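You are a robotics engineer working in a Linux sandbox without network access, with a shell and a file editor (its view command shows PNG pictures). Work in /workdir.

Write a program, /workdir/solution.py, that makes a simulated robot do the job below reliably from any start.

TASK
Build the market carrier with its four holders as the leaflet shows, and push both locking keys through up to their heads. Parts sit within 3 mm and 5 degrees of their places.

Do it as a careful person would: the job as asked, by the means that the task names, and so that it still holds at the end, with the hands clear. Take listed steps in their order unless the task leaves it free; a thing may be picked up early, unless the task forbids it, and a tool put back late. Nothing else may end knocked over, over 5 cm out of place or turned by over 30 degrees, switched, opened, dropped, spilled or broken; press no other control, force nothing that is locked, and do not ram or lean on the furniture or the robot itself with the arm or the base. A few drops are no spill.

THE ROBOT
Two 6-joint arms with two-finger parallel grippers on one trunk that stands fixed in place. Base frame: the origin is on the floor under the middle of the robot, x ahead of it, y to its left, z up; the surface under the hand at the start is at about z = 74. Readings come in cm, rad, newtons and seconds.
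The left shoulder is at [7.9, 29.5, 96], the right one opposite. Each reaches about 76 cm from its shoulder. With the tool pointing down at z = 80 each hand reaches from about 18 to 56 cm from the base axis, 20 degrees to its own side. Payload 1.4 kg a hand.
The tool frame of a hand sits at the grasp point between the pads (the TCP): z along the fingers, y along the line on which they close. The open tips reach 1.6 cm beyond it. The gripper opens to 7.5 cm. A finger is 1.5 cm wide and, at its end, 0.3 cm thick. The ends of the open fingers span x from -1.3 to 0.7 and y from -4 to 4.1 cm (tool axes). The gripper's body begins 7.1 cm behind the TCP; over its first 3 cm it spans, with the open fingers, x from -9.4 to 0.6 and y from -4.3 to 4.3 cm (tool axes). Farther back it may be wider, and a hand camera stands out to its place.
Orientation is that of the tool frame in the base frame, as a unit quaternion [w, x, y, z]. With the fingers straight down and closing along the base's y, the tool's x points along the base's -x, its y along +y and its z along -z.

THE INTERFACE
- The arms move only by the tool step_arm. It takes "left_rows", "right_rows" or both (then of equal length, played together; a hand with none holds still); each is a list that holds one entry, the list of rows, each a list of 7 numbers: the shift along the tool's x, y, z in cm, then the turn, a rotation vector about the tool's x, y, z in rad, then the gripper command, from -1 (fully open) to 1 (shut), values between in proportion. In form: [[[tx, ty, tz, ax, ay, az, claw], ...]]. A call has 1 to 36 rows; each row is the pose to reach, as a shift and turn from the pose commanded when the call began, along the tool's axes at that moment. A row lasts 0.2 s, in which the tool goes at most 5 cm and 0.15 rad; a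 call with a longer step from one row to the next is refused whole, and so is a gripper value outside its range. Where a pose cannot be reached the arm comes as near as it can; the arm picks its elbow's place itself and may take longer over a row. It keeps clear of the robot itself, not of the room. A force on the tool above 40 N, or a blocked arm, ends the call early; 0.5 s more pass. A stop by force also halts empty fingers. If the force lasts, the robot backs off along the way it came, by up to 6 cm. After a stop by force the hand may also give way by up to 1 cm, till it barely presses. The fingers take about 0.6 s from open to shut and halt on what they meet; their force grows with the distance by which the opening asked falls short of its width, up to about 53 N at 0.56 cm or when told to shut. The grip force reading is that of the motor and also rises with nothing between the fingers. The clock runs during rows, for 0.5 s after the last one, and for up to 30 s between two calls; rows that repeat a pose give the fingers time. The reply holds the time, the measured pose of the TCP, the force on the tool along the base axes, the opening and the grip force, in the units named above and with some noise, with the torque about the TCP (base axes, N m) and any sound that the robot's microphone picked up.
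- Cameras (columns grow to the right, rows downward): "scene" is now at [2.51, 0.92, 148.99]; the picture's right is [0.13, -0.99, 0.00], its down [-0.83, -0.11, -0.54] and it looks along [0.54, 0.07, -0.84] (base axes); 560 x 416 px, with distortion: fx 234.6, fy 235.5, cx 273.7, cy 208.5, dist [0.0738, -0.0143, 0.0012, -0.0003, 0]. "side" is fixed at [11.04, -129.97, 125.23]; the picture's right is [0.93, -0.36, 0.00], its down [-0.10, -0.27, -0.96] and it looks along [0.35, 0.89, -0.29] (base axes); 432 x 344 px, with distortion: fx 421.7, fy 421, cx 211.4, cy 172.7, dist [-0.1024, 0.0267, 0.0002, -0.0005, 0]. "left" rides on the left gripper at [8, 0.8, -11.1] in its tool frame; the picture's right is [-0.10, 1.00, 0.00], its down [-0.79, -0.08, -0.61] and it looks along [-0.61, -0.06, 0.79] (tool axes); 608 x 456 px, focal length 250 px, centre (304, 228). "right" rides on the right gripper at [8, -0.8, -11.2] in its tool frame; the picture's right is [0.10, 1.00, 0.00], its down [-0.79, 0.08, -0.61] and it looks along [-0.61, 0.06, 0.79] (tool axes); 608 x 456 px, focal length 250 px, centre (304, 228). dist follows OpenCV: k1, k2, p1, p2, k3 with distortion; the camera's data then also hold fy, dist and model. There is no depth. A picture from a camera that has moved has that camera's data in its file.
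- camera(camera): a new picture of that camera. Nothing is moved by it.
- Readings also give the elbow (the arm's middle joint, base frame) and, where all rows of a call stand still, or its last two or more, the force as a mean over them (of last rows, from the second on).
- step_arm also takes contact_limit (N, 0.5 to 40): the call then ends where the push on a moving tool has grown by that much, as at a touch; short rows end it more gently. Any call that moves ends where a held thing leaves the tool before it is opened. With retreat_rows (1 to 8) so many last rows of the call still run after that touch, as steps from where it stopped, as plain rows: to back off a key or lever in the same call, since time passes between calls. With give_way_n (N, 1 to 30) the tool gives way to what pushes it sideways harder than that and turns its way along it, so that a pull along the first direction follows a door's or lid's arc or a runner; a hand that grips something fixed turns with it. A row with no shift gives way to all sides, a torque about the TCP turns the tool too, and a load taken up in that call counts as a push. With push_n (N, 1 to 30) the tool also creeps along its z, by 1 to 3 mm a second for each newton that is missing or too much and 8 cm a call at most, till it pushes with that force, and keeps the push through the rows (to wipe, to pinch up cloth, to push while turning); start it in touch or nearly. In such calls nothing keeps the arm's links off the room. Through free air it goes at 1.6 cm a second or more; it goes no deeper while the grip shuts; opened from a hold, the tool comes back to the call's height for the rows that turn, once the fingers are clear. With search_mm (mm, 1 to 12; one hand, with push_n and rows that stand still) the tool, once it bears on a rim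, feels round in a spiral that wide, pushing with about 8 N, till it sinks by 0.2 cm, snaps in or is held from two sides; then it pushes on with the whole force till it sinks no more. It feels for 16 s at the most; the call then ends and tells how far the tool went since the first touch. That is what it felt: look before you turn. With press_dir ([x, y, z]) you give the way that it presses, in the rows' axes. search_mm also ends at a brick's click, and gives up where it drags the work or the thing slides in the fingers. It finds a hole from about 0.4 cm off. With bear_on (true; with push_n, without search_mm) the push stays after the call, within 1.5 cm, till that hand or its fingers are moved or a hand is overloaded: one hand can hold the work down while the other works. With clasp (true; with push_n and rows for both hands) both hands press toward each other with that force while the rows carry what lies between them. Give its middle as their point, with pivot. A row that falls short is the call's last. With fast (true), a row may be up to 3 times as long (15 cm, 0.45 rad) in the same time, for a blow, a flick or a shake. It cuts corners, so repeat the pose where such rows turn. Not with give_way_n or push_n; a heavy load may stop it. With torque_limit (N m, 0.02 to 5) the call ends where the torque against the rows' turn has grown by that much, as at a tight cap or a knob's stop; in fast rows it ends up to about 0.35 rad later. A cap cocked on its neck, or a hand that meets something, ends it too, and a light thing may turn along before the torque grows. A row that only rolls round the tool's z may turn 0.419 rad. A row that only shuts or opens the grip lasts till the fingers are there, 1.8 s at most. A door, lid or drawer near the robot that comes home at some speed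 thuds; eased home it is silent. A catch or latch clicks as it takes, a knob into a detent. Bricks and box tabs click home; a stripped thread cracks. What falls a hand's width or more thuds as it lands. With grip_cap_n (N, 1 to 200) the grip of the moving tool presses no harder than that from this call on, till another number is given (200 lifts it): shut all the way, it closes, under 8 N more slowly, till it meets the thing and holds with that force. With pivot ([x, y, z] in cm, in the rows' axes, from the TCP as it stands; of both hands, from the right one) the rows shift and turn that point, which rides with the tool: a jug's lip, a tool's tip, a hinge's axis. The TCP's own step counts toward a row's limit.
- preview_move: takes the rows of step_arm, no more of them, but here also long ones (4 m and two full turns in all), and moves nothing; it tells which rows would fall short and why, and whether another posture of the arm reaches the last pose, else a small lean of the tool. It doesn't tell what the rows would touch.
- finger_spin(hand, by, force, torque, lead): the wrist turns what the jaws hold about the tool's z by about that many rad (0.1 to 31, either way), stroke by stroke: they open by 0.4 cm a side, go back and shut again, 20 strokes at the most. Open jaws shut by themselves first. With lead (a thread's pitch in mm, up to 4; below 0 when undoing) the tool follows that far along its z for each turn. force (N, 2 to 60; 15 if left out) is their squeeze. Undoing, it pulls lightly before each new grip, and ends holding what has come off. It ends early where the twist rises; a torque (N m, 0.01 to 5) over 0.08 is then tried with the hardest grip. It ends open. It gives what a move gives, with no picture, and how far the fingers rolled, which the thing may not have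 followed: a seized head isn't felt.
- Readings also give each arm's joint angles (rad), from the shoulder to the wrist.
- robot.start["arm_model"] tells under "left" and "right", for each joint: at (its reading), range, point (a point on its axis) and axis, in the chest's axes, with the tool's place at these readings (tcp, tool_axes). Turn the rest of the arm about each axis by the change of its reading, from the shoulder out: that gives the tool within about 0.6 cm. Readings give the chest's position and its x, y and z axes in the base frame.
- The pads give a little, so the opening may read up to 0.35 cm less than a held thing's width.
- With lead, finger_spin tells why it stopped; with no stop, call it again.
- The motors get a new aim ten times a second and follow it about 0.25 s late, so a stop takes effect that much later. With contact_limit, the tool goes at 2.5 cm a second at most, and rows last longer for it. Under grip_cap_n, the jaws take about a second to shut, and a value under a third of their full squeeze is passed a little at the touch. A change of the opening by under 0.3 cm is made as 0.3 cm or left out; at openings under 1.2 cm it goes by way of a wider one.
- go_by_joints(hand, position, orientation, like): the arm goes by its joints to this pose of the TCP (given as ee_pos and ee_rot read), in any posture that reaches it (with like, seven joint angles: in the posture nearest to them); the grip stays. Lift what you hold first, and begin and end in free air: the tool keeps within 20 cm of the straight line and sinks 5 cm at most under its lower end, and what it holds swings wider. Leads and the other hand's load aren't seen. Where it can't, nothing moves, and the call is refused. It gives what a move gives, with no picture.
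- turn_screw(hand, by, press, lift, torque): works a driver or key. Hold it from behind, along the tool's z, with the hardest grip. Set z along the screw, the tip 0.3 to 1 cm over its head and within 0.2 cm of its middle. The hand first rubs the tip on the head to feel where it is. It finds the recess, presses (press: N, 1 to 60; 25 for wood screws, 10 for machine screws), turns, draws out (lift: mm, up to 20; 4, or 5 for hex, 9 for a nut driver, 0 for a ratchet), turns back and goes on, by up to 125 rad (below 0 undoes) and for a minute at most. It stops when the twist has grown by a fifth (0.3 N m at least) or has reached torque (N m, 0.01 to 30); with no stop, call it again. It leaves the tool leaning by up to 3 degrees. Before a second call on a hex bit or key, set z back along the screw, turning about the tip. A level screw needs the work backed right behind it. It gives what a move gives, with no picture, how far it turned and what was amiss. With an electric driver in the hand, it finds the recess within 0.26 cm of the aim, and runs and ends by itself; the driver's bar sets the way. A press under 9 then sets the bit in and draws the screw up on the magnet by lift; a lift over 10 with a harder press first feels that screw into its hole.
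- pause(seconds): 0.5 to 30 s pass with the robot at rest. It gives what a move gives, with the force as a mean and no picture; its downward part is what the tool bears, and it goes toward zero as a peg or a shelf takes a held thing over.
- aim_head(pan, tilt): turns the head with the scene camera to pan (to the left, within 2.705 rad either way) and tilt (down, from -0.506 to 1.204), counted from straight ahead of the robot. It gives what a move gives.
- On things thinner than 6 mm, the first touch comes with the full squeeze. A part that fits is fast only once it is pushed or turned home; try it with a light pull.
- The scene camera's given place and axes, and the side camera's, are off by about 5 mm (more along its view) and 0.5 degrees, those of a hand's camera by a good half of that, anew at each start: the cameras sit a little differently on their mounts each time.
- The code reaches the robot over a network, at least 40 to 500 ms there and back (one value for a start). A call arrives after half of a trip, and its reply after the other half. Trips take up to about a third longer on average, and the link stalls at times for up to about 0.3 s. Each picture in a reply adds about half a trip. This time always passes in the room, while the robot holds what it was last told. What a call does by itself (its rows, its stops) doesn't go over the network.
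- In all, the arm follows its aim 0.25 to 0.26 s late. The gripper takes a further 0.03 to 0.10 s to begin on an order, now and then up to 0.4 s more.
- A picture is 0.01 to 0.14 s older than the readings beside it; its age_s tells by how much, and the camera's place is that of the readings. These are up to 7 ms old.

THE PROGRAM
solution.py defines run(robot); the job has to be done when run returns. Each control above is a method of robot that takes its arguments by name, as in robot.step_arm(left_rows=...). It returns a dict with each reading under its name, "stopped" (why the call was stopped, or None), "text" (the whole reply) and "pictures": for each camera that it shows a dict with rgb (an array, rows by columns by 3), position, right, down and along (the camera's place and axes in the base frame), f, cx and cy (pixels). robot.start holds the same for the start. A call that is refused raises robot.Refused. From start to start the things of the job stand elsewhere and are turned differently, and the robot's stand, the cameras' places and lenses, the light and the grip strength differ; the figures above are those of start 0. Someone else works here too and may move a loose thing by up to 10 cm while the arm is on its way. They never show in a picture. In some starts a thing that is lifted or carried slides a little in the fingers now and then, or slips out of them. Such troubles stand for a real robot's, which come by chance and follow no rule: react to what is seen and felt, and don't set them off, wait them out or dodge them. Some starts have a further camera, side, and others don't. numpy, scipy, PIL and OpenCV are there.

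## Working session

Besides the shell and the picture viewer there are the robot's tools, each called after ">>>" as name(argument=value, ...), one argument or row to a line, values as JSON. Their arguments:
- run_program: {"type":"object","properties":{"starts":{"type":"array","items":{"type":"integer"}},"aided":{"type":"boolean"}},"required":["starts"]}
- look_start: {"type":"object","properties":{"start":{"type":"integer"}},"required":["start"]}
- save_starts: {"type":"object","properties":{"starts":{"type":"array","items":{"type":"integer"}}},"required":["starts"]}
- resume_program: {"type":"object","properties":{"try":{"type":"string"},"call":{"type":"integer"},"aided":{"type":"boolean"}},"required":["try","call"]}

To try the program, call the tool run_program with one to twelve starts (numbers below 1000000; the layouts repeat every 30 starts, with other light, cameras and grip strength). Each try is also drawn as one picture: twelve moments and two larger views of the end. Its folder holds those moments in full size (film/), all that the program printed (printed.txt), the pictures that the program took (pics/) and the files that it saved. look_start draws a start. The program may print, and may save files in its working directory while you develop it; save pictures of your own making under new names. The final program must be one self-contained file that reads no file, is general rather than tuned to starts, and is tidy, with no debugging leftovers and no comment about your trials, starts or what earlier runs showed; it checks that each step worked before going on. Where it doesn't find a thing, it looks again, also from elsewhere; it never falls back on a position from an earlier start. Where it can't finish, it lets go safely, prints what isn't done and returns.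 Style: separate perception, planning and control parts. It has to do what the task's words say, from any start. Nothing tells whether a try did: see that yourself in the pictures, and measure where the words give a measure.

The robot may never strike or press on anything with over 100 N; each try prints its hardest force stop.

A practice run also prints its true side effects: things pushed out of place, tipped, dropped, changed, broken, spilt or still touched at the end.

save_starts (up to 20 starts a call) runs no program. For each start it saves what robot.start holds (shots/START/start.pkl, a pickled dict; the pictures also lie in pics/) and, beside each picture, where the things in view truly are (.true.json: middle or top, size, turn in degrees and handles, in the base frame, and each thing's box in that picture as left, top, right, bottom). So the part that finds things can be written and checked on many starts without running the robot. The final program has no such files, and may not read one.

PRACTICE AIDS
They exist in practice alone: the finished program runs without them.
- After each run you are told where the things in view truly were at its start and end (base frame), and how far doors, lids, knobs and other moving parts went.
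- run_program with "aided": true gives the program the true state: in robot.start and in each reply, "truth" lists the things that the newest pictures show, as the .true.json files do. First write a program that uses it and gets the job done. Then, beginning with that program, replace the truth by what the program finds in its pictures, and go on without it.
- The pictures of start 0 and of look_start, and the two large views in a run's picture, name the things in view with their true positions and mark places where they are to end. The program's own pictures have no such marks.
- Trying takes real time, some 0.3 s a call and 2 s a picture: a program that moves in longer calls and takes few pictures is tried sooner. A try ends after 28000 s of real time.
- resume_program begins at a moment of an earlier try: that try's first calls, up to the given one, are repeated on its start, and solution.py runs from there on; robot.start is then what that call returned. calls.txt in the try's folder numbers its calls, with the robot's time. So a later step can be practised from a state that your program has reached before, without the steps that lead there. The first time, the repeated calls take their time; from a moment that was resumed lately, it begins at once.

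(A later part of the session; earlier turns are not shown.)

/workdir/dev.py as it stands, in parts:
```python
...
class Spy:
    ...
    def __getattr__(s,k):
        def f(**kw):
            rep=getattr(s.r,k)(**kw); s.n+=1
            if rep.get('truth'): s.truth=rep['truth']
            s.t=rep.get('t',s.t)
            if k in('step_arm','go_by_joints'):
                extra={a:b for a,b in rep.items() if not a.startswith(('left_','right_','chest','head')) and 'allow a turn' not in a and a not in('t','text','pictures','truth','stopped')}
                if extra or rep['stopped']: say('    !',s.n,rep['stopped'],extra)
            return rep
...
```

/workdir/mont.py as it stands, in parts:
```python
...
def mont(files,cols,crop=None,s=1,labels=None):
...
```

```bash
cd /workdir && cat > tr.sh <<'E'
#!/bin/sh
# short trace of a run folder
grep -E "REACH|DONE|>>|! |FIND|FOUND|SLIDE|SQUEEZE|FINAL|SET|RECOVER" runs/$1/trace.txt | sed -E 's/ short 0.00.*//; s/ +/ /g; s/\[ /[/g; s/ z \[.*//; s/ gaps .*//; s/seat block/blk/; s/locking key/key/; s/ divider//; s/REACH //; s/ t[0-9]+ / /' | awk '/^ DONE/{printf " ok%s", $NF; next} /^ SET/{printf "%s",$0; next} {printf "\n%s",$0}' | cut -c1-${2:-170}; echo
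E
chmod +x tr.sh; for s in 9 3; do echo == $s; ./tr.sh 024_start$s; done; for s in 9 3 0 14 20 26; do ls -l --time-style=full-iso runs/024_start$s/trace.txt | awk '{print $7,$9}'; done
```

```text
== 9

#37 handle bar [35.9 1.9 76.1] right c1.77 w3.4 [4. 0. 1.4] SET [39.9 -45.4 74. ] up1
SLIDE [45. 6. 74.]
#56 carrier floor [43.2 2.6 76.5] left c0.28 w4.3 [-5.6 8.7 2. ]
FIND #61 carrier floor [51.6 8. 74. ]
 FOUND [45.2 5.9 74. ] up1.0
>> Mishap: the carrier floor was not where it had been
RECOVER #64
#66 blk [32.8 44.8 77. ] left c1.59 w4.4 [0. 0. 2.4] ok1
#98 blk [29.6 27.4 76.9] left c1.31 w4.4 [0. 0. 2.1] ok1
#134 blk [42.3 52.8 77.2] left c1.40 w4.4 [0. 0. 2.4] ok1
#169 blk [36.9 30.5 76.8] left c1.91 w4.4 [0. 0. 2.4] ok1
#198 long [48.8 -13.3 79.1] left c1.01 w0.8 [1.6 0. 3.7]
>> Mishap: the long has not stayed in its seat
RECOVER #233
#236 long [55.3 7.9 79.5] left c1.51 w0.8 [1.6 0. 3.7] ok1
#269 long [48.7 -17.5 79.2] right c0.66 w0.8 [-1.6 0. 3.7] ok1
#312 long [51.5 -22. 79.3] right c0.63 w0.8 [1.6 0. 3.7] ok1
#349 cross [47. -25.8 78.6] right c1.16 w0.7 [2.6 0. 3. ] ok1
#379 holder [45.3 45.6 87.8] left c0.50 w0.7 [4.2 0. 13.2] ok1
#411 holder [46.1 33.6 87.8] left c0.45 w0.7 [4.2 0. 13.2] ok1
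#445 holder [59.7 46.3 87.6] left c0.44 w0.7 [0. 3.5 13.2] ok2
#499 holder [59.6 35.4 87.7] left c0.51 w0.7 [4.2 0. 13.2] ok1
#532 upright [31.4 -29.7 94. ] left c1.24 w1.4 [0. 0. 20.] ok1
#568 upright [41.5 -38.2 92.2] right c0.98 w1.4 [0. 0. 17.8] ok1
#602 handle bar [37.3 -45.4 75.7] right c2.17 w3.4 [-2. 0. 1.4] ok1
#643 key [29.7 2.8 76.8] left c1.04 w1.9 [-1. 0. 2.] SET [35.8 45.5 74. ] up1
#669 key [36.7 45.2 76.8] left c1.43 w1.9 [-1. 0. 2.2] ok97.1]
SQUEEZE short 2.62
#703 key [44.5 15.4 98. ] left c0.61 w3.4 [-0.3 0. 2.2] ok0.08
#718 key [28.8 10.2 75.9] left c2.15 w1.6 [-1. 0. 1.4] ok97.2]
SQUEEZE short 2.43
#754 key [44.9 -3.9 97.6] right c0.68 w3.4 [-0.3 0. 2. ] ok0.05
#769 stall card [35.7 -19.4 78.4] right c1.14 w0.2 [0. 0. 2.8] ok1
FINAL ['blk'] upr[0.0 -0.0 -0.1|0.2 0.2 0.0] upr[-0.0 0.0 -0.0|-0.0 0.1 -0.1] bar[1.1 -0.7 0.4|-0.3 0.0 0.1] key[0.4 -1.6 0.3|0.1 -0.1 0.2] key[0.8 1.0 0.1|0.0 0.1 0.0] c
>> Not in place: a blk
>> calls 816 t 1528.0

== 3

#43 handle bar [37.1 2.5 76.2] right c1.21 w3.4 [0. 0. 1.3] SET [27.6 -37.8 74. ] up1
SLIDE [45. -0.3 74. ]
#69 carrier floor [43.7 5.9 76.5] right c0.29 w4.3 [5.6 8.7 2. ]
#84 blk [34.6 21.9 76.8] left c1.68 w4.4 [0. 0. 2.4]
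 ! 116 stopped in row 2 (left hand): the force on the tool passed its limit at 41 N (the readings are from after the stop); the commanded pose is now the measured one {'s
 ! 117 None {'stops so far': '1, the hardest at 41 N'}
 ! 118 None {'stops so far': '1, the hardest at 41 N'}
>> Mishap: the left arm was stopped: stopped in row 2 (left hand): the force on the tool passed its limit at 41 N (the readings are from after the stop); the commanded po
RECOVER #118
 ! 120 None {'stops so far': '1, the hardest at 41 N'} SET [27.9 -10.2 74. ] up1
 ! 121 None {'stops so far': '1, the hardest at 41 N'}
 ! 123 None {'stops so far': '1, the hardest at 41 N'}
 ! 125 None {'stops so far': '1, the hardest at 41 N'}
 ! 126 None {'stops so far': '1, the hardest at 41 N'}
 ! 127 None {'stops so far': '1, the hardest at 41 N'}
 ! 128 None {'stops so far': '1, the hardest at 41 N'}
 ! 129 None {'stops so far': '1, the hardest at 41 N'}
 ! 130 None {'stops so far': '1, the hardest at 41 N'}
 ! 131 None {'stops so far': '1, the hardest at 41 N'}
 ! 132 None {'stops so far': '1, the hardest at 41 N'}
 ! 134 None {'stops so far': '1, the hardest at 41 N'}
 ! 135 None {'stops so far': '1, the hardest at 41 N'}
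FIND #136 holder [47.1 26.6 74. ]
 ! 138 None {'stops so far': '1, the hardest at 41 N'}
 ! 140 None {'stops so far': '1, the hardest at 41 N'}
 ! 141 None {'stops so far': '1, the hardest at 41 N'}
 ! 143 None {'stops so far': '1, the hardest at 41 N'}
 FOUND [53.5 16.7 79.3] up0.1
#144 blk [27.7 -11.4 77. ] right c1.57 w4.4 [0. 0. 2.4]
 ! 145 None {'stops so far': '1, the hardest at 41 N'}
 ! 146 None {'stops so far': '1, the hardest at 41 N'}
 ! 148 None {'stops so far': '1, the hardest at 41 N'}
 ! 150 None {'stops so far': '1, the hardest at 41 N'}
 ! 151 None {'stops so far': '1, the hardest at 41 N'}
 ! 152 None {'stops so far': '1, the hardest at 41 N'}
 ! 153 None {'stops so far': '1, the hardest at 41 N'}
 ! 154 None {'stops so far': '1, the hardest at 41 N'}
 ! 155 None {'stops so far': '1, the hardest at 41 N'}
 ! 156 None {'stops so far': '1, the hardest at 41 N'}
 ! 158 None {'stops so far': '1, the hardest at 41 N'}
 ! 160 None {'stops so far': '1, the hardest at 41 N'}
 ! 162 None {'stops so far': '1, the hardest at 41 N'}
 ! 165 None {'stops so far': '1, the hardest at 41 N'}
 ! 168 None {'stops so far': '1, the hardest at 41 N'}
 ! 169 None {'stops so far': '1, the hardest at 41 N'}
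 ! 170 None {'stops so far': '1, the hardest at 41 N'}
 ! 171 None {'stops so far': '1, the hardest at 41 N'}
 ! 172 None {'stops so far': '1, the hardest at 41 N'}
 ! 175 None {'stops so far': '1, the hardest at 41 N'}
 ! 176 None {'stops so far': '1, the hardest at 41 N'}
 ! 177 None {'stops so far': '1, the hardest at 41 N'}
 ! 180 None {'stops so far': '1, the hardest at 41 N'}
 ! 181 None {'stops so far': '1, the hardest at 41 N'}
 ! 182 None {'stops so far': '1, the hardest at 41 N'} ok1
#184 blk [31.8 36. 76.8] left c1.70 w5.3 [0. 0. 2.4]
 ! 185 None {'stops so far': '1, the hardest at 41 N'}
 ! 186 None {'stops so far': '1, the hardest at 41 N'}
 ! 187 None {'stops so far': '1, the hardest at 41 N'}
 ! 189 None {'stops so far': '1, the hardest at 41 N'}
 ! 191 None {'stops so far': '1, the hardest at 41 N'}
 ! 192 None {'stops so far': '1, the hardest at 41 N'}
 ! 193 None {'stops so far': '1, the hardest at 41 N'}
 ! 194 None {'stops so far': '1, the hardest at 41 N'}
 ! 196 None {'stops so far': '1, the hardest at 41 N'}
 ! 198 None {'stops so far': '1, the hardest at 41 N'}
 ! 200 None {'stops so far': '1, the hardest at 41 N'}
 ! 203 None {'stops so far': '1, the hardest at 41 N'}
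 ! 206 None {'stops so far': '1, the hardest at 41 N'}
 ! 207 None {'stops so far': '1, the hardest at 41 N'}
 ! 208 None {'stops so far': '1, the hardest at 41 N'}
 ! 209 None {'stops so far': '1, the hardest at 41 N'}
 ! 210 None {'stops so far': '1, the hardest at 41 N'}
 ! 213 None {'stops so far': '1, the hardest at 41 N'}
 ! 214 None {'stops so far': '1, the hardest at 41 N'}
 ! 215 None {'stops so far': '1, the hardest at 41 N'}
 ! 216 None {'stops so far': '1, the hardest at 41 N'}
 ! 217 None {'stops so far': '1, the hardest at 41 N'}
 ! 220 None {'stops so far': '1, the hardest at 41 N'}
 ! 221 None {'stops so far': '1, the hardest at 41 N'}
 ! 222 None {'stops so far': '1, the hardest at 41 N'}
 ! 225 None {'stops so far': '1, the hardest at 41 N'}
 ! 226 None {'stops so far': '1, the hardest at 41 N'}
 ! 227 None {'stops so far': '1, the hardest at 41 N'} ok1
#229 blk [30. 44.7 77.2] left c1.49 w4.4 [0. 0. 2.4]
 ! 230 None {'stops so far': '1, the hardest at 41 N'}
 ! 231 None {'stops so far': '1, the hardest at 41 N'}
 ! 232 None {'stops so far': '1, the hardest at 41 N'}
 ! 234 None {'stops so far': '1, the hardest at 41 N'}
 ! 236 None {'stops so far': '1, the hardest at 41 N'}
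 ! 237 None {'stops so far': '1, the hardest at 41 N'}
 ! 238 None {'stops so far': '1, the hardest at 41 N'}
 ! 239 None {'stops so far': '1, the hardest at 41 N'}
 ! 240 None {'stops so far': '1, the hardest at 41 N'}
 ! 241 None {'stops so far': '1, the hardest at 41 N'}
 ! 242 None {'stops so far': '1, the hardest at 41 N'}
 ! 244 None {'stops so far': '1, the hardest at 41 N'}
 ! 245 None {'stops so far': '1, the hardest at 41 N'}
 ! 247 None {'stops so far': '1, the hardest at 41 N'}
 ! 249 None {'stops so far': '1, the hardest at 41 N'}
 ! 252 None {'stops so far': '1, the hardest at 41 N'}
 ! 255 None {'stops so far': '1, the hardest at 41 N'}
 ! 256 None {'stops so far': '1, the hardest at 41 N'}
 ! 257 None {'stops so far': '1, the hardest at 41 N'}
 ! 258 None {'stops so far': '1, the hardest at 41 N'}
 ! 261 None {'stops so far': '1, the hardest at 41 N'}
 ! 262 None {'stops so far': '1, the hardest at 41 N'}
 ! 263 None {'stops so far': '1, the hardest at 41 N'} ok1
#265 holder [45.2 45.1 87.8] left c0.46 w0.7 [4.2 0. 13.2]
 ! 266 None {'stops so far': '1, the hardest at 41 N'}
 ! 267 None {'stops so far': '1, the hardest at 41 N'}
 ! 268 None {'stops so far': '1, the hardest at 41 N'}
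 ! 270 None {'stops so far': '1, the hardest at 41 N'}
 ! 272 None {'stops so far': '1, the hardest at 41 N'}
 ! 273 None {'stops so far': '1, the hardest at 41 N'}
 ! 274 None {'stops so far': '1, the hardest at 41 N'}
 ! 275 None {'stops so far': '1, the hardest at 41 N'} SET [40.1 39. 74. ] up1
 ! 277 None {'stops so far': '1, the hardest at 41 N'}
 ! 279 None {'stops so far': '1, the hardest at 41 N'}
 ! 281 None {'stops so far': '1, the hardest at 41 N'}
 ! 282 None {'stops so far': '1, the hardest at 41 N'}
 ! 283 None {'stops so far': '1, the hardest at 41 N'}
 ! 284 None {'stops so far': '1, the hardest at 41 N'}
 ! 285 None {'stops so far': '1, the hardest at 41 N'}
#286 blk [50.1 51.1 76.7] left c4.83 w5.3 [0. 0. 2.1]
 ! 287 None {'stops so far': '1, the hardest at 41 N'}
 ! 288 None {'stops so far': '1, the hardest at 41 N'}
 ! 290 None {'stops so far': '1, the hardest at 41 N'}
 ! 292 None {'stops so far': '1, the hardest at 41 N'}
 ! 293 None {'stops so far': '1, the hardest at 41 N'}
 ! 294 None {'stops so far': '1, the hardest at 41 N'}
 ! 295 None {'stops so far': '1, the hardest at 41 N'} SET [28.9 28.7 74. ] up1
 ! 297 None {'stops so far': '1, the hardest at 41 N'}
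 ! 299 None {'stops so far': '1, the hardest at 41 N'}
 ! 301 None {'stops so far': '1, the hardest at 41 N'}
 ! 302 None {'stops so far': '1, the hardest at 41 N'}
 ! 303 None {'stops so far': '1, the hardest at 41 N'}
 ! 304 None {'stops so far': '1, the hardest at 41 N'}
 ! 305 None {'stops so far': '1, the hardest at 41 N'}
 ! 306 None {'stops so far': '1, the hardest at 41 N'}
#307 blk [28.7 28.7 76.9] left c1.00 w4.4 [0. 0. 2.1]
 ! 308 None {'stops so far': '1, the hardest at 41 N'}
 ! 309 None {'stops so far': '1, the hardest at 41 N'}
 ! 311 None {'stops so far': '1, the hardest at 41 N'}
 ! 313 None {'stops so far': '1, the hardest at 41 N'}
 ! 314 None {'stops so far': '1, the hardest at 41 N'}
 ! 315 None {'stops so far': '1, the hardest at 41 N'}
 ! 316 None {'stops so far': '1, the hardest at 41 N'}
 ! 317 None {'stops so far': '1, the hardest at 41 N'}
 ! 319 None {'stops so far': '1, the hardest at 41 N'}
 ! 321 None {'stops so far': '1, the hardest at 41 N'}
 ! 323 None {'stops so far': '1, the hardest at 41 N'}
 ! 326 None {'stops so far': '1, the hardest at 41 N'}
 ! 329 None {'stops so far': '1, the hardest at 41 N'}
 ! 332 None {'stops so far': '1, the hardest at 41 N'}
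 ! 333 None {'stops so far': '1, the hardest at 41 N'}
 ! 334 None {'stops so far': '1, the hardest at 41 N'} ok1
#336 long [44.3 -23.8 79.2] right c1.51 w0.8 [-5. 0. 3.7]
 ! 337 None {'stops so far': '1, the hardest at 41 N'}
 ! 338 None {'stops so far': '1, the hardest at 41 N'}
 ! 339 None {'stops so far': '1, the hardest at 41 N'}
 ! 341 None {'stops so far': '1, the hardest at 41 N'}
 ! 343 None {'stops so far': '1, the hardest at 41 N'}
 ! 344 None {'stops so far': '1, the hardest at 41 N'}
 ! 345 None {'stops so far': '1, the hardest at 41 N'}
 ! 346 None {'stops so far': '1, the hardest at 41 N'}
 ! 347 None {'stops so far': '1, the hardest at 41 N'}
 ! 348 None {'stops so far': '1, the hardest at 41 N'}
 ! 350 None {'stops so far': '1, the hardest at 41 N'}
 ! 352 None {'stops so far': '1, the hardest at 41 N'}
 ! 354 None {'stops so far': '1, the hardest at 41 N'}
 ! 357 None {'stops so far': '1, the hardest at 41 N'}
 ! 360 None {'stops so far': '1, the hardest at 41 N'}
 ! 361 None {'stops so far': '1, the hardest at 41 N'}
 ! 362 None {'stops so far': '1, the hardest at 41 N'}
 ! 363 None {'stops so far': '1, the hardest at 41 N'}
 ! 364 None {'stops so far': '1, the hardest at 41 N'}
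 ! 367 None {'stops so far': '1, the hardest at 41 N'}
 ! 368 None {'stops so far': '1, the hardest at 41 N'}
 ! 371 None {'stops so far': '1, the hardest at 41 N'}
 ! 372 None {'stops so far': '1, the hardest at 41 N'}
 ! 373 None {'stops so far': '1, the hardest at 41 N'} ok1
#375 long [51. -28.1 79.4] right c0.73 w0.8 [1.6 0. 3.7]
 ! 376 None {'stops so far': '1, the hardest at 41 N'}
 ! 377 None {'stops so far': '1, the hardest at 41 N'}
 ! 378 None {'stops so far': '1, the hardest at 41 N'}
 ! 380 None {'stops so far': '1, the hardest at 41 N'}
 ! 382 None {'stops so far': '1, the hardest at 41 N'}
 ! 383 None {'stops so far': '1, the hardest at 41 N'}
 ! 384 None {'stops so far': '1, the hardest at 41 N'}
 ! 385 None {'stops so far': '1, the hardest at 41 N'}
 ! 386 None {'stops so far': '1, the hardest at 41 N'}
 ! 387 None {'stops so far': '1, the hardest at 41 N'}
 ! 388 None {'stops so far': '1, the hardest at 41 N'}
 ! 390 None {'stops so far': '1, the hardest at 41 N'}
 ! 392 None {'stops so far': '1, the hardest at 41 N'}
 ! 394 None {'stops so far': '1, the hardest at 41 N'}
 ! 397 None {'stops so far': '1, the hardest at 41 N'}
 ! 400 None {'stops so far': '1, the hardest at 41 N'}
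 ! 401 None {'stops so far': '1, the hardest at 41 N'}
 ! 402 None {'stops so far': '1, the hardest at 41 N'}
 ! 403 None {'stops so far': '1, the hardest at 41 N'}
 ! 404 None {'stops so far': '1, the hardest at 41 N'}
 ! 405 None {'stops so far': '1, the hardest at 41 N'}
 ! 408 None {'stops so far': '1, the hardest at 41 N'}
 ! 409 None {'stops so far': '1, the hardest at 41 N'}
 ! 412 None {'stops so far': '1, the hardest at 41 N'}
 ! 413 None {'stops so far': '1, the hardest at 41 N'}
 ! 416 None {'stops so far': '1, the hardest at 41 N'}
 ! 417 None {'stops so far': '1, the hardest at 41 N'}
 ! 418 None {'stops so far': '1, the hardest at 41 N'} ok1
#420 long [51.1 -19.7 79.4] right c0.74 w0.8 [1.6 0. 3.7]
 ! 421 None {'stops so far': '1, the hardest at 41 N'}
 ! 422 None {'stops so far': '1, the hardest at 41 N'}
 ! 423 None {'stops so far': '1, the hardest at 41 N'}
 ! 425 None {'stops so far': '1, the hardest at 41 N'}
 ! 427 None {'stops so far': '1, the hardest at 41 N'}
 ! 428 None {'stops so far': '1, the hardest at 41 N'}
 ! 429 None {'stops so far': '1, the hardest at 41 N'}
 ! 430 None {'stops so far': '1, the hardest at 41 N'}
 ! 431 None {'stops so far': '1, the hardest at 41 N'}
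 ! 432 None {'stops so far': '1, the hardest at 41 N'}
 ! 433 None {'stops so far': '1, the hardest at 41 N'}
 ! 434 None {'stops so far': '1, the hardest at 41 N'}
 ! 435 None {'stops so far': '1, the hardest at 41 N'}
 ! 437 None {'stops so far': '1, the hardest at 41 N'}
 ! 439 None {'stops so far': '1, the hardest at 41 N'}
 ! 441 None {'stops so far': '1, the hardest at 41 N'}
 ! 444 None {'stops so far': '1, the hardest at 41 N'}
 ! 447 None {'stops so far': '1, the hardest at 41 N'}
 ! 448 None {'stops so far': '1, the hardest at 41 N'}
 ! 449 None {'stops so far': '1, the hardest at 41 N'}
 ! 450 None {'stops so far': '1, the hardest at 41 N'}
< truncated lines 275-501 >
...st at 41 N'} ok1
#791 upright [43.8 -16.4 92.2] right c0.94 w1.4 [0. 0. 17.8]
 ! 792 None {'stops so far': '1, the hardest at 41 N'}
 ! 793 None {'stops so far': '1, the hardest at 41 N'}
 ! 794 None {'stops so far': '1, the hardest at 41 N'}
 ! 796 None {'stops so far': '1, the hardest at 41 N'}
 ! 798 None {'stops so far': '1, the hardest at 41 N'}
 ! 799 None {'stops so far': '1, the hardest at 41 N'}
 ! 800 None {'stops so far': '1, the hardest at 41 N'}
 ! 801 None {'stops so far': '1, the hardest at 41 N'}
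 ! 802 None {'stops so far': '1, the hardest at 41 N'}
 ! 803 None {'stops so far': '1, the hardest at 41 N'}
 ! 804 None {'stops so far': '1, the hardest at 41 N'}
 ! 806 None {'stops so far': '1, the hardest at 41 N'}
 ! 808 None {'stops so far': '1, the hardest at 41 N'}
 ! 810 None {'stops so far': '1, the hardest at 41 N'}
 ! 813 None {'stops so far': '1, the hardest at 41 N'}
 ! 816 None {'stops so far': '1, the hardest at 41 N'}
 ! 817 None {'stops so far': '1, the hardest at 41 N'}
 ! 818 None {'stops so far': '1, the hardest at 41 N'}
 ! 819 None {'stops so far': '1, the hardest at 41 N'}
 ! 822 None {'stops so far': '1, the hardest at 41 N'}
 ! 823 None {'stops so far': '1, the hardest at 41 N'}
 ! 826 None {'stops so far': '1, the hardest at 41 N'}
 ! 827 None {'stops so far': '1, the hardest at 41 N'}
 ! 828 None {'stops so far': '1, the hardest at 41 N'} ok1
#830 handle bar [27.1 -43.9 76.2] right c2.57 w3.4 [-6. 0. 1.3]
 ! 831 None {'stops so far': '1, the hardest at 41 N'}
 ! 832 None {'stops so far': '1, the hardest at 41 N'}
 ! 833 None {'stops so far': '1, the hardest at 41 N'}
 ! 835 None {'stops so far': '1, the hardest at 41 N'}
 ! 837 None {'stops so far': '1, the hardest at 41 N'}
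 ! 838 None {'stops so far': '1, the hardest at 41 N'}
 ! 839 None {'stops so far': '1, the hardest at 41 N'}
 ! 840 None {'stops so far': '1, the hardest at 41 N'}
 ! 841 None {'stops so far': '1, the hardest at 41 N'}
 ! 842 None {'stops so far': '1, the hardest at 41 N'}
 ! 843 None {'stops so far': '1, the hardest at 41 N'}
 ! 844 None {'stops so far': '1, the hardest at 41 N'}
 ! 845 None {'stops so far': '1, the hardest at 41 N'}
 ! 847 None {'stops so far': '1, the hardest at 41 N'}
 ! 849 None {'stops so far': '1, the hardest at 41 N'}
 ! 851 None {'stops so far': '1, the hardest at 41 N'}
 ! 854 None {'stops so far': '1, the hardest at 41 N'}
 ! 857 None {'stops so far': '1, the hardest at 41 N'}
 ! 858 None {'stops so far': '1, the hardest at 41 N'}
 ! 859 None {'stops so far': '1, the hardest at 41 N'}
 ! 860 None {'stops so far': '1, the hardest at 41 N'}
 ! 863 None {'stops so far': '1, the hardest at 41 N'}
 ! 864 None {'stops so far': '1, the hardest at 41 N'}
 ! 865 None {'stops so far': '1, the hardest at 41 N'}
 ! 868 None {'stops so far': '1, the hardest at 41 N'}
 ! 869 None {'stops so far': '1, the hardest at 41 N'}
 ! 872 None {'stops so far': '1, the hardest at 41 N'}
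 ! 875 None {'stops so far': '1, the hardest at 41 N'}
 ! 876 None {'stops so far': '1, the hardest at 41 N'}
 ! 877 None {'stops so far': '1, the hardest at 41 N'}
 ! 880 None {'stops so far': '1, the hardest at 41 N'}
 ! 881 None {'stops so far': '1, the hardest at 41 N'}
 ! 882 None {'stops so far': '1, the hardest at 41 N'}
 ! 883 None {'stops so far': '1, the hardest at 41 N'}
 ! 884 None {'stops so far': '1, the hardest at 41 N'}
 ! 887 None {'stops so far': '1, the hardest at 41 N'}
 ! 888 None {'stops so far': '1, the hardest at 41 N'}
 ! 889 None {'stops so far': '1, the hardest at 41 N'}
 ! 890 None {'stops so far': '1, the hardest at 41 N'}
 ! 891 None {'stops so far': '1, the hardest at 41 N'}
 ! 894 None {'stops so far': '1, the hardest at 41 N'}
 ! 895 None {'stops so far': '1, the hardest at 41 N'}
 ! 896 None {'stops so far': '1, the hardest at 41 N'}
 ! 899 None {'stops so far': '1, the hardest at 41 N'}
 ! 902 None {'stops so far': '1, the hardest at 41 N'}
 ! 903 None {'stops so far': '1, the hardest at 41 N'}
 ! 904 None {'stops so far': '1, the hardest at 41 N'}
 ! 907 None {'stops so far': '1, the hardest at 41 N'}
 ! 908 None {'stops so far': '1, the hardest at 41 N'}
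 ! 909 None {'stops so far': '1, the hardest at 41 N'}
 ! 910 None {'stops so far': '1, the hardest at 41 N'}
 ! 911 None {'stops so far': '1, the hardest at 41 N'}
 ! 912 None {'stops so far': '1, the hardest at 41 N'}
 ! 915 None {'stops so far': '1, the hardest at 41 N'}
 ! 918 None {'stops so far': '1, the hardest at 41 N'}
 ! 919 None {'stops so far': '1, the hardest at 41 N'}
 ! 920 None {'stops so far': '1, the hardest at 41 N'}
 ! 921 None {'stops so far': '1, the hardest at 41 N'}
 ! 922 None {'stops so far': '1, the hardest at 41 N'} ok4
#924 key [27.8 -18.2 76.7] left c1.55 w1.9 [-1. 0. 1.9]
 ! 925 None {'stops so far': '1, the hardest at 41 N'}
 ! 926 None {'stops so far': '1, the hardest at 41 N'}
 ! 927 None {'stops so far': '1, the hardest at 41 N'}
 ! 929 None {'stops so far': '1, the hardest at 41 N'}
 ! 931 None {'stops so far': '1, the hardest at 41 N'}
 ! 932 None {'stops so far': '1, the hardest at 41 N'}
 ! 933 None {'stops so far': '1, the hardest at 41 N'}
 ! 934 None {'stops so far': '1, the hardest at 41 N'}
 ! 935 None {'stops so far': '1, the hardest at 41 N'}
 ! 936 None {'stops so far': '1, the hardest at 41 N'} SET [27.8 23.1 74. ] up1
 ! 938 None {'stops so far': '1, the hardest at 41 N'}
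 ! 939 None {'stops so far': '1, the hardest at 41 N'}
 ! 941 None {'stops so far': '1, the hardest at 41 N'}
 ! 943 None {'stops so far': '1, the hardest at 41 N'}
 ! 944 None {'stops so far': '1, the hardest at 41 N'}
 ! 945 None {'stops so far': '1, the hardest at 41 N'}
 ! 946 None {'stops so far': '1, the hardest at 41 N'}
 ! 947 None {'stops so far': '1, the hardest at 41 N'}
#948 key [26.7 23.6 76.8] left c1.53 w1.9 [-1. 0. 2.2]
 ! 949 None {'stops so far': '1, the hardest at 41 N'}
 ! 950 None {'stops so far': '1, the hardest at 41 N'}
 ! 952 None {'stops so far': '1, the hardest at 41 N'}
 ! 954 None {'stops so far': '1, the hardest at 41 N'}
 ! 955 None {'stops so far': '1, the hardest at 41 N'}
 ! 956 None {'stops so far': '1, the hardest at 41 N'}
 ! 957 None {'stops so far': '1, the hardest at 41 N'}
 ! 959 None {'stops so far': '1, the hardest at 41 N'}
 ! 961 None {'stops so far': '1, the hardest at 41 N'}
 ! 963 None {'stops so far': '1, the hardest at 41 N'}
 ! 966 None {'stops so far': '1, the hardest at 41 N'}
 ! 969 None {'stops so far': '1, the hardest at 41 N'}
 ! 970 None {'stops so far': '1, the hardest at 41 N'}
 ! 973 None {'stops so far': '1, the hardest at 41 N'}
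 ! 974 None {'stops so far': '1, the hardest at 41 N'}
 ! 975 None {'stops so far': '1, the hardest at 41 N'}
 ! 976 None {'stops so far': '1, the hardest at 41 N'}
 ! 977 None {'stops so far': '1, the hardest at 41 N'} ok97.1]
SQUEEZE short 2.49
#979 key [45.5 9.8 97.9] left c0.64 w3.4 [-0.3 0. 2.2]
 ! 980 None {'stops so far': '1, the hardest at 41 N'}
 ! 981 None {'stops so far': '1, the hardest at 41 N'}
 ! 982 None {'stops so far': '1, the hardest at 41 N'}
 ! 984 None {'stops so far': '1, the hardest at 41 N'}
 ! 986 None {'stops so far': '1, the hardest at 41 N'}
 ! 987 None {'stops so far': '1, the hardest at 41 N'}
 ! 988 None {'stops so far': '1, the hardest at 41 N'}
 ! 989 None {'stops so far': '1, the hardest at 41 N'}
 ! 990 None {'stops so far': '1, the hardest at 41 N'}
 ! 991 None {'stops so far': '1, the hardest at 41 N'}
 ! 992 None {'stops so far': '1, the hardest at 41 N'}
 ! 993 None {'stops so far': '1, the hardest at 41 N'} ok0.05
#994 key [28.7 18.6 76.4] left c2.37 w1.9 [-1. 0. 2.]
 ! 995 None {'stops so far': '1, the hardest at 41 N'}
 ! 996 None {'stops so far': '1, the hardest at 41 N'}
 ! 998 None {'stops so far': '1, the hardest at 41 N'}
 ! 1000 None {'stops so far': '1, the hardest at 41 N'}
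 ! 1001 None {'stops so far': '1, the hardest at 41 N'}
 ! 1002 None {'stops so far': '1, the hardest at 41 N'}
 ! 1003 None {'stops so far': '1, the hardest at 41 N'}
 ! 1005 None {'stops so far': '1, the hardest at 41 N'}
 ! 1007 None {'stops so far': '1, the hardest at 41 N'}
 ! 1009 None {'stops so far': '1, the hardest at 41 N'}
 ! 1012 None {'stops so far': '1, the hardest at 41 N'}
 ! 1015 None {'stops so far': '1, the hardest at 41 N'}
 ! 1016 None {'stops so far': '1, the hardest at 41 N'}
 ! 1019 None {'stops so far': '1, the hardest at 41 N'}
 ! 1020 None {'stops so far': '1, the hardest at 41 N'}
 ! 1021 None {'stops so far': '1, the hardest at 41 N'}
 ! 1022 None {'stops so far': '1, the hardest at 41 N'}
 ! 1023 None {'stops so far': '1, the hardest at 41 N'} ok97.1]
SQUEEZE short 2.49
#1025 key [45.6 -9.6 97.8] right c0.62 w3.4 [-0.3 0. 2. ]
 ! 1026 None {'stops so far': '1, the hardest at 41 N'}
 ! 1027 None {'stops so far': '1, the hardest at 41 N'}
 ! 1028 None {'stops so far': '1, the hardest at 41 N'}
 ! 1030 None {'stops so far': '1, the hardest at 41 N'}
 ! 1032 None {'stops so far': '1, the hardest at 41 N'}
 ! 1033 None {'stops so far': '1, the hardest at 41 N'}
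 ! 1034 None {'stops so far': '1, the hardest at 41 N'}
 ! 1035 None {'stops so far': '1, the hardest at 41 N'}
 ! 1036 None {'stops so far': '1, the hardest at 41 N'}
 ! 1037 None {'stops so far': '1, the hardest at 41 N'}
 ! 1038 None {'stops so far': '1, the hardest at 41 N'}
 ! 1039 None {'stops so far': '1, the hardest at 41 N'}
 ! 1040 None {'stops so far': '1, the hardest at 41 N'}
 ! 1041 None {'stops so far': '1, the hardest at 41 N'}
 ! 1042 None {'stops so far': '1, the hardest at 41 N'}
 ! 1043 None {'stops so far': '1, the hardest at 41 N'}
 ! 1044 None {'stops so far': '1, the hardest at 41 N'} ok0.07
#1045 stall card [34.8 -26.5 79.6] right c1.19 w0.2 [0. 0. 3.9]
 ! 1046 None {'stops so far': '1, the hardest at 41 N'}
 ! 1047 None {'stops so far': '1, the hardest at 41 N'}
 ! 1049 None {'stops so far': '1, the hardest at 41 N'}
 ! 1051 None {'stops so far': '1, the hardest at 41 N'}
 ! 1052 None {'stops so far': '1, the hardest at 41 N'}
 ! 1053 None {'stops so far': '1, the hardest at 41 N'}
 ! 1054 None {'stops so far': '1, the hardest at 41 N'}
 ! 1055 None {'stops so far': '1, the hardest at 41 N'}
 ! 1056 None {'stops so far': '1, the hardest at 41 N'}
 ! 1057 None {'stops so far': '1, the hardest at 41 N'}
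 ! 1058 None {'stops so far': '1, the hardest at 41 N'}
 ! 1060 None {'stops so far': '1, the hardest at 41 N'}
 ! 1062 None {'stops so far': '1, the hardest at 41 N'}
 ! 1064 None {'stops so far': '1, the hardest at 41 N'}
 ! 1067 None {'stops so far': '1, the hardest at 41 N'}
 ! 1070 None {'stops so far': '1, the hardest at 41 N'}
 ! 1071 None {'stops so far': '1, the hardest at 41 N'}
 ! 1072 None {'stops so far': '1, the hardest at 41 N'}
 ! 1073 None {'stops so far': '1, the hardest at 41 N'}
 ! 1074 None {'stops so far': '1, the hardest at 41 N'}
 ! 1075 None {'stops so far': '1, the hardest at 41 N'}
 ! 1076 None {'stops so far': '1, the hardest at 41 N'}
 ! 1079 None {'stops so far': '1, the hardest at 41 N'}
 ! 1080 None {'stops so far': '1, the hardest at 41 N'}
 ! 1081 None {'stops so far': '1, the hardest at 41 N'}
 ! 1084 None {'stops so far': '1, the hardest at 41 N'}
 ! 1085 None {'stops so far': '1, the hardest at 41 N'}
 ! 1086 None {'stops so far': '1, the hardest at 41 N'}
 ! 1087 None {'stops so far': '1, the hardest at 41 N'}
 ! 1088 None {'stops so far': '1, the hardest at 41 N'}
 ! 1091 None {'stops so far': '1, the hardest at 41 N'}
 ! 1092 None {'stops so far': '1, the hardest at 41 N'}
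 ! 1093 None {'stops so far': '1, the hardest at 41 N'}
 ! 1094 None {'stops so far': '1, the hardest at 41 N'}
 ! 1095 None {'stops so far': '1, the hardest at 41 N'}
 ! 1098 None {'stops so far': '1, the hardest at 41 N'}
 ! 1099 None {'stops so far': '1, the hardest at 41 N'}
 ! 1100 None {'stops so far': '1, the hardest at 41 N'}
 ! 1103 None {'stops so far': '1, the hardest at 41 N'}
 ! 1104 None {'stops so far': '1, the hardest at 41 N'}
 ! 1105 None {'stops so far': '1, the hardest at 41 N'}
 ! 1108 None {'stops so far': '1, the hardest at 41 N'}
 ! 1109 None {'stops so far': '1, the hardest at 41 N'}
 ! 1112 None {'stops so far': '1, the hardest at 41 N'}
 ! 1113 None {'stops so far': '1, the hardest at 41 N'}
 ! 1114 None {'stops so far': '1, the hardest at 41 N'}
 ! 1117 None {'stops so far': '1, the hardest at 41 N'}
 ! 1118 None {'stops so far': '1, the hardest at 41 N'}
 ! 1119 None {'stops so far': '1, the hardest at 41 N'}
 ! 1120 None {'stops so far': '1, the hardest at 41 N'}
 ! 1121 None {'stops so far': '1, the hardest at 41 N'}
 ! 1122 None {'stops so far': '1, the hardest at 41 N'}
 ! 1123 None {'stops so far': '1, the hardest at 41 N'}
 ! 1126 None {'stops so far': '1, the hardest at 41 N'}
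 ! 1127 None {'stops so far': '1, the hardest at 41 N'}
 ! 1128 None {'stops so far': '1, the hardest at 41 N'}
 ! 1131 None {'stops so far': '1, the hardest at 41 N'}
 ! 1132 None {'stops so far': '1, the hardest at 41 N'}
 ! 1133 None {'stops so far': '1, the hardest at 41 N'}
 ! 1134 None {'stops so far': '1, the hardest at 41 N'}
 ! 1135 None {'stops so far': '1, the hardest at 41 N'}
 ! 1136 None {'stops so far': '1, the hardest at 41 N'}
 ! 1137 None {'stops so far': '1, the hardest at 41 N'}
 ! 1140 None {'stops so far': '1, the hardest at 41 N'}
 ! 1141 None {'stops so far': '1, the hardest at 41 N'}
 ! 1142 None {'stops so far': '1, the hardest at 41 N'}
 ! 1145 None {'stops so far': '1, the hardest at 41 N'}
 ! 1146 None {'stops so far': '1, the hardest at 41 N'}
 ! 1147 None {'stops so far': '1, the hardest at 41 N'}
 ! 1150 None {'stops so far': '1, the hardest at 41 N'}
 ! 1151 None {'stops so far': '1, the hardest at 41 N'}
 ! 1154 None {'stops so far': '1, the hardest at 41 N'}
 ! 1155 None {'stops so far': '1, the hardest at 41 N'}
 ! 1156 None {'stops so far': '1, the hardest at 41 N'}
 ! 1157 None {'stops so far': '1, the hardest at 41 N'}
 ! 1158 None {'stops so far': '1, the hardest at 41 N'} ok6
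 ! 1161 None {'stops so far': '1, the hardest at 41 N'}
 ! 1162 None {'stops so far': '1, the hardest at 41 N'}
 ! 1163 None {'stops so far': '1, the hardest at 41 N'}
 ! 1165 None {'stops so far': '1, the hardest at 41 N'}
 ! 1167 None {'stops so far': '1, the hardest at 41 N'}
 ! 1168 None {'stops so far': '1, the hardest at 41 N'}
 ! 1170 None {'stops so far': '1, the hardest at 41 N'}
FINAL ['blk'] upr[-0.0 -0.0 -0.0|0.2 0.1 0.1] upr[0.0 0.0 -0.0|-0.1 0.2 0.0] bar[0.7 -1.0 0.5|0.4 -0.0 0.0] key[0.7 -0.2 0.7|-0.5 -2.0 3.0] key[0.8 1.0 0.1|0.0 0.1 -0.0] 
>> Not in place: a blk
 ! 1172 None {'stops so far': '1, the hardest at 41 N'}
>> calls 1172 t 2073.7

01:39:32.672901395 runs/024_start9/trace.txt
01:53:02.643061321 runs/024_start3/trace.txt
01:10:53.401142427 runs/024_start0/trace.txt
01:45:42.459042755 runs/024_start14/trace.txt
01:20:14.609927534 runs/024_start20/trace.txt
01:36:18.632201126 runs/024_start26/trace.txt
```

```bash
cd /workdir && sed -i "s/and 'allow a turn' not in a and/and 'allow a turn' not in a and 'stops so far' not in a and/" dev.py && for f in runs/024_start3/trace.txt; do sed -i "/None {'stops so far'/d" $f; done; ./tr.sh 024_start3 130 | sed -n '16,32p'; sed -n '/REACH #84/,/RECOVER #118/p' runs/024_start3/trace.txt | cut -c1-130
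```

```text
#307 blk [28.7 28.7 76.9] left c1.00 w4.4 [0. 0. 2.1] ok1
#336 long [44.3 -23.8 79.2] right c1.51 w0.8 [-5. 0. 3.7] ok1
#375 long [51. -28.1 79.4] right c0.73 w0.8 [1.6 0. 3.7] ok1
#420 long [51.1 -19.7 79.4] right c0.74 w0.8 [1.6 0. 3.7] ok2
#497 cross [46.7 -32.3 78.7] right c0.90 w0.7 [2.6 0. 3. ] ok1
#532 holder [39.7 43.4 87.6] left c0.61 w0.7 [4.2 -0.7 13.2] ok1
#563 holder [59.8 39.7 87.6] left c0.49 w0.7 [4.2 -0.7 13.2] ok1
#594 holder [59.3 27.9 87.6] left c0.50 w0.7 [4.2 -0.7 13.2] ok1
#628 holder [55.2 15.7 82.6] left c2.58 w6.5 [2.8 0. 3. ]
FIND #634 holder [54.4 17.6 79.3]
 FOUND [41.1 4.2 75.8] up1.0
>> Mishap: the holder was not where it had been
RECOVER #650
#652 holder [40.4 8.3 89.6] left c0.47 w0.7 [4.2 0. 13.2]
FIND #656 holder [41. 4. 75.8]
 FOUND [59.7 18.6 77.5] up0.1
>> Mishap: the holder was not where it had been
REACH #84 t209 seat block [34.6 21.9 76.8] left c1.68 w4.4 [0.  0.  2.4] z [ 0.5  0.5 -0.7]
    o14l 92/109 fl 191/204 !hol !hol #87
    o15l 80/98 fl 114/132 !hol !hol #89
    at [0.7 -0.7 -0.3|-0.1 -0.1 0.1]
    o16l 68/95 fl 98/112 !hol #95
    held [-1.2 -0.0 -0.4|0.1 0.1 0.0] gap 4.3
  INSERT [-5.6 -5.   0.8] z [ 0.  -0.7 -0.7]
    o17l 72/96 fl 303/418 #97 [35.8 20.8 36.1|7.0 -8.9 16.9]  
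    o18l 75/96 fl 315/366 #99 [2.1 -10.8 48.8|-2.0 -0.8 2.0]  
    o19l 72/95 fl 321/366 #101 [2.1 -10.6 49.1|-1.8 -0.7 1.9]  
    o20r 62/84 fl 206/238 #102 [1.4 -10.6 48.9|-1.8 -0.5 2.0]  
   try 1
    o21l 70/96 fl 321/378 #104 [5.7 -2.7 37.9|5.0 -5.7 1.0]  
    o22r 68/82 fl 210/243 #105 [5.5 -2.7 37.9|5.0 -5.6 1.1]  
    o23l 71/95 fl 315/373 #111 [5.8 -3.6 35.9|4.4 -5.9 1.2]  
    o24r 61/75 fl 212/241 #112 [5.8 -3.6 36.0|4.4 -5.9 1.2]  
    ! 116 stopped in row 2 (left hand): the force on the tool passed its limit at 41 N (the readings are from after the stop); the
>> Mishap: the left arm was stopped: stopped in row 2 (left hand): the force on the tool passed its limit at 41 N (the readings ar
RECOVER #118
```

```bash
cd /workdir && cat src/d1_scene.py
```

```text
# ======================================================================================
# Perception: one estimate of arms, cameras and parts together
# ======================================================================================

TABLE_TOP = 74.0


def lying(slide, spin):
    """Spreads of a thing that lies flat on something and is this uncertain in place and heading."""
    return np.array([slide, slide, 0.015, 0.002, 0.002, spin])


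IN_RACK = np.array([0.1, 0.08, 0.02, 0.03, 0.03, 0.006])
SLIP = np.array([0.04, 0.003, 0.04, 0.002, 0.015, 0.002])


class Thing:
    """A part. It rides on its parent: a hand, another thing, or None for the table."""

    def __init__(self, name, shape, slot):
        self.name, self.shape, self.slot = name, shape, slot
        self.parent = self.local = None
        self.seen = self.missed = 0

    @property
    def known(self):
        return self.local is not None


class Scene:
    """A Kalman filter over the errors of both arms, the head camera and every part's pose."""

    SLOTS = {"left": slice(0, 36), "right": slice(36, 72), "scene": slice(72, 78)}
    SPREAD = np.r_[ArmModel.SPREAD, ArmModel.SPREAD, 0.5, 0.5, 0.9, [0.009] * 3, np.zeros(6 * 20)]

    def __init__(self, seats, postures):
        self.arms = {hand: ArmModel(hand, seats[hand]) for hand in SIDE}
        self.head = np.zeros(6)
        self.postures = dict(postures)
        self.things, self.furniture = [], []
        self.rng = np.random.default_rng(1)
        self.covariance = np.diag(self.SPREAD ** 2)

    # ---- where things are, and how that depends on the errors

    def tool(self, hand, postures=None):
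        return self.arms[hand].tool(*(postures or self.postures)[hand][:2])

    def pads(self, hand):
        return self.tool(hand) @ shift(*PAD_MIDDLE)

    def pose(self, item, postures=None):
        """The pose of a thing, of a hand, or of the base frame (None)."""
        if item is None:
            return EYE
        if item in SIDE:
            return self.tool(item, postures)
        return self.pose(item.parent, postures) @ item.local

    def sensitivity(self, item, postures=None):
        """The motion, in the base frame, of a thing or hand for each of the errors."""
        out = np.zeros((6, len(self.covariance)))
        if item in SIDE:
            out[:, self.SLOTS[item]] = self.arms[item].sensitivity(*(postures or self.postures)[item][:2])
        elif item is not None:
            out = self.sensitivity(item.parent, postures)
            out[:, item.slot] = adjoint(self.pose(item, postures))
        return out

    def camera(self, picture):
        if picture.camera in SIDE:
            return self.tool(picture.camera, picture.postures) @ self.arms[picture.camera].seat()
        return picture.given @ from_vector(self.head)

    def camera_sensitivity(self, picture):
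        slot, in_hand = self.SLOTS[picture.camera], picture.camera in SIDE
        out = self.sensitivity(picture.camera if in_hand else None, picture.postures)
        out[:, slot][:, ArmModel.SEAT if in_hand else slice(6)] = adjoint(self.camera(picture))
        return out

    def doubt(self, item, other, T):
        """Spreads of one item's pose against another's, at the pose T and along its axes."""
        rows = adjoint(inverse(T)) @ (self.sensitivity(item) - self.sensitivity(other))
        return np.sqrt(np.diag(rows @ self.covariance @ rows.T))

    def known(self, shape=None):
        return [t for t in self.things if t.known and shape in (None, t.shape)]

    def held(self, hand):
        return next((thing for thing in self.known() if thing.parent == hand), None)

    def robot_screens(self, picture):
        """The robot's own parts that can stand before a camera."""
        out = [(TRUNK_SOLID, EYE, 0.3)]
        for hand, (q, drive, gap) in picture.postures.items():
            *limbs, tool = self.arms[hand].links(q, drive)
            own = hand == picture.camera
            out += [(solid, T, 0.0) for solid, T in zip(LIMB_SOLIDS, limbs)]
            out += [(FINGER_SOLIDS[side], tool @ shift(y=side * gap / 2), 0.13 if own else 0.3) for side in (-1, 1)]
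            out += [(PALM_SOLID, tool, 0.0)] + ([] if own else [(CAMERA_SOLID, tool, 0.0)])
        return out

    def screens(self, picture):
        """For each known thing, and for the robot and the furniture under None: what it may hide."""
        out = {thing: [(thing.shape, self.pose(thing, picture.postures), -0.01)] for thing in self.known()}
        return {None: self.robot_screens(picture) + self.furniture, **out}

    # ---- changes

    def add(self, name, shape):
        first = 78 + 6 * len(self.things)
        self.things.append(Thing(name, shape, slice(first, first + 6)))
        return self.things[-1]

    def put(self, thing, parent, T, spreads, axes=None):
        """Start afresh on a thing: it rides on the parent, at the pose T in the base frame."""
        thing.parent, thing.local = parent, inverse(self.pose(parent)) @ T
        thing.seen = thing.missed = 0
        self.covariance[thing.slot] = self.covariance[:, thing.slot] = 0
        self.loosen(thing, spreads, axes)

    def stir(self, thing, spreads, axes=None):
        """The covariance of a motion of the thing, about its origin and the base's axes unless others are given."""
        T, rows = self.pose(thing), np.zeros((len(self.covariance), 6))
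        rows[thing.slot] = adjoint(inverse(T) @ (shift(*T[:3, 3]) if axes is None else axes)) * spreads
        return rows @ rows.T

    def loosen(self, thing, spreads, axes=None):
        self.covariance += self.stir(thing, spreads, axes)

    def mishap(self, thing, hands):
        """The covariance for when the thing was shifted, or one of these hands stands off its model."""
        if thing.parent in SIDE:
            out = self.stir(thing, 10 * SLIP, self.pads(thing.parent))
        elif thing.parent is None:
            out = self.stir(thing, lying(0.4, 0.3 / thing.shape.radius))
        else:
            out = self.stir(thing, np.r_[[0.25] * 3, [0.3 / thing.shape.radius] * 3])
        for hand in hands:
            out[self.drift(hand), self.drift(hand)] += (3 * ArmModel.SPREAD[ArmModel.DRIFT]) ** 2
        return out

    def drift(self, hand):
        return np.arange(len(self.covariance))[self.SLOTS[hand]][ArmModel.DRIFT]

    def moved(self, postures):
        """The arms now stand so; their drift is forgotten as far as they have gone."""
        for hand, (q, _, _) in postures.items():
            before = self.postures[hand][0]
            kept = np.exp(-np.abs(q - before) / 0.1 - travel(q, before) / 40)
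            drift = self.drift(hand)
            self.arms[hand].errors[ArmModel.DRIFT] *= kept
            self.covariance[drift] *= kept[:, None]
            self.covariance[:, drift] *= kept
            self.covariance[drift, drift] += (1 - kept ** 2) * ArmModel.SPREAD[ArmModel.DRIFT] ** 2
        self.postures = dict(postures)

    def correct(self, change):
        for hand, arm in self.arms.items():
            arm.errors += change[self.SLOTS[hand]]
        self.head += change[self.SLOTS["scene"]]
        for thing in self.known():
            thing.local = thing.local @ from_vector(change[thing.slot])

    # ---- pictures

    def sight(self, picture, thing, screens):
        others = [s for owner, group in screens.items() if owner is not thing for s in group]
        return Sight(picture, self.camera(picture), thing.shape, self.pose(thing, picture.postures), others)

    def observe(self, picture, things=None):
        """Learn from a picture, and note in it the things that it showed and those that it should have."""
        screens = self.screens(picture)
        sights = {thing: self.sight(picture, thing, screens) for thing in things or self.known()}
        fits, misses = {}, []
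        for thing in sorted(sights, key=lambda t: -len(sights[t])):
            sight = sights[thing]
            if len(sight) < 12:
                break
            unsure = [] if any(t.parent not in SIDE for t in fits) else list(SIDE.keys() & {picture.camera})
            fit = self.match(sight, thing, unsure)
            if fit and self.shifted(sight, fit) > 5:
                screens = self.screens(picture)
                sights = {t: self.sight(picture, t, screens) for t in sights}
                fit = self.match(sights[thing], thing, unsure) if len(sights[thing]) >= 12 else None
            if fit:
                fits[thing] = fit
                thing.seen, thing.missed = thing.seen + 1, 0
            elif len(sight) >= 25:
                misses.append(thing)
                bare = sight.bare(EYE)
                thing.missed += bare.sum() > 0.4 * len(bare) + 2
        picture.pose, picture.fits, picture.misses = self.camera(picture), fits, misses

    def review(self, pictures):
        """Learn everything anew from these pictures, starting from the present estimate."""
        now = self.postures
        self.covariance = np.diag(self.SPREAD ** 2)
        for thing in self.known():
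            self.loosen(thing, IN_RACK if thing.parent else lying(0.3, 0.3 / thing.shape.radius))
        for picture in pictures:
            self.moved(picture.postures)
            self.observe(picture)
        self.moved(now)

    @staticmethod
    def shifted(sight, fit):
        """How many pixels the fit moved the edges."""
        return np.linalg.norm(sight.traced(from_vector(fit.motion))[0] - sight.traced(EYE)[0], axis=1).mean()

    def match(self, sight, thing, unsure):
        """Fit one thing to a picture and, if it is there, update the estimate; a long step moves the mean only."""
        picture = sight.picture
        T = self.pose(thing, picture.postures)
        sight.relative = inverse(self.camera(picture)) @ T
        rows = adjoint(inverse(T)) @ (self.sensitivity(thing, picture.postures) - self.camera_sensitivity(picture))
        middle = adjoint(shift(*sight.points.mean(0)))
        blur = np.linalg.norm(apply(sight.relative, sight.points.mean(0))) / picture.focal[0]
        noise = middle * np.r_[[0.01 + 0.12 * blur] * 3, [0.0008 + 0.12 * blur / thing.shape.radius] * 3]
        expected = rows @ self.covariance @ rows.T + noise @ noise.T
        fit = Fit([sight], expected, self.rng)
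        if fit.share < 0.65 and len(sight) >= 25:
            mishap = self.mishap(thing, unsure)
            wider = expected + rows @ mishap @ rows.T
            other = Fit([sight], wider, self.rng)
            if other.share > max(0.55, fit.share + 0.15) and other.bare <= 0.25:
                fit, expected = other, wider
                self.covariance += mishap
        if fit.share < 0.42 + 2 / len(sight) or fit.bare > 0.25 or fit.surprise > 45:
            return None
        gain = self.covariance @ rows.T @ fit.prior
        self.correct(gain @ fit.motion)
        if self.shifted(sight, fit) <= 5:
            self.covariance -= gain @ (expected - np.linalg.inv(fit.prior + fit.information)) @ gain.T
            self.covariance = (self.covariance + self.covariance.T) / 2
        return fit
```

```bash
cd /workdir && cat mont.py; ls runs/024_start3/pics | sed -n '1,60p' | grep png | tr '\n' ' '; sed -n '1,/REACH #84/p' runs/024_start3/trace.txt | cut -c1-110
```

```text
import sys,cv2,numpy as np
def mont(files,cols,crop=None,s=1,labels=None):
    ims=[]
    for i,f in enumerate(files):
        im=cv2.imread(f) if isinstance(f,str) else f
        if crop: im=im[crop[1]:crop[3],crop[0]:crop[2]]
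        im=cv2.resize(im,None,fx=s,fy=s,interpolation=cv2.INTER_CUBIC if s>=1 else cv2.INTER_AREA)
        if labels: cv2.putText(im,str(labels[i]),(5,18),0,0.6,(0,255,255),2)
        ims.append(im)
    h=max(i.shape[0] for i in ims); w=max(i.shape[1] for i in ims)
    ims=[cv2.copyMakeBorder(i,0,h-i.shape[0],0,w-i.shape[1],0) for i in ims]
    while len(ims)%cols: ims.append(np.zeros_like(ims[0]))
    return np.vstack([np.hstack(ims[i:i+cols]) for i in range(0,len(ims),cols)])
000_left.png 000_right.png 000_scene.png 000_side.png 007_scene.png 010_left.png 013_left.png 016_left.png 018_left.png 021_left.png 024_left.png 027_left.png 031_right.png 034_right.png 037_right.png 039_right.png 042_right.png 045_right.png 047_right.png 050_scene.png 052_left.png 055_left.png 057_left.png 061_right.png 064_right.png 072_right.png 076_right.png 078_right.png 088_right.png 092_right.png     o1s  fl 135/153 #37
    o2l  fl 19/27 #39
    o3l  fl - #41
    o4l  fl - #43
REACH #43 t134 handle bar [37.1  2.5 76.2] right c1.21 w3.4 [0.  0.  1.3] z [ 0. -0. -1.]
    o5r 100/113 fl 459/536 #46
    o6r 118/131 fl 277/328 #48
    at [-0.8 0.0 -3.7|0.6 -0.6 0.1]
    o7r 82/91 fl 333/389 #55
    held [1.3 -0.2 1.9|-0.2 0.3 -0.1] gap 3.32
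  SET [ 27.6 -37.8  74. ] up1
    o8r 80/91 fl - #58
    o9r 81/92 fl - #60
    o10r 117/129 fl - #69
SLIDE [45.  -0.3 74. ]
REACH #69 t180 carrier floor [43.7  5.9 76.5] right c0.29 w4.3 [5.6 8.7 2. ] z [ 0.   0.5 -0.9]
    o11r 284/314 fl 284/314 #72
    o12r 338/376 fl 338/376 #74
    at [0.5 -0.8 0.1|0.1 -0.1 -0.2]
    o13r 322/362 fl 322/362 #84
REACH #84 t209 seat block [34.6 21.9 76.8] left c1.68 w4.4 [0.  0.  2.4] z [ 0.5  0.5 -0.7]
```

```bash
cd /workdir && python3 -c "
from mont import *
d='runs/024_start3/'
cv2.imwrite('v.jpg',mont([d+'o001.jpg',d+'o013.jpg',d+'o014.jpg',d+'o017.jpg',d+'o020.jpg',d+'o023.jpg'],3,s=.45,labels=[1,13,14,17,20,23]))"
```

```text
(no output)
```

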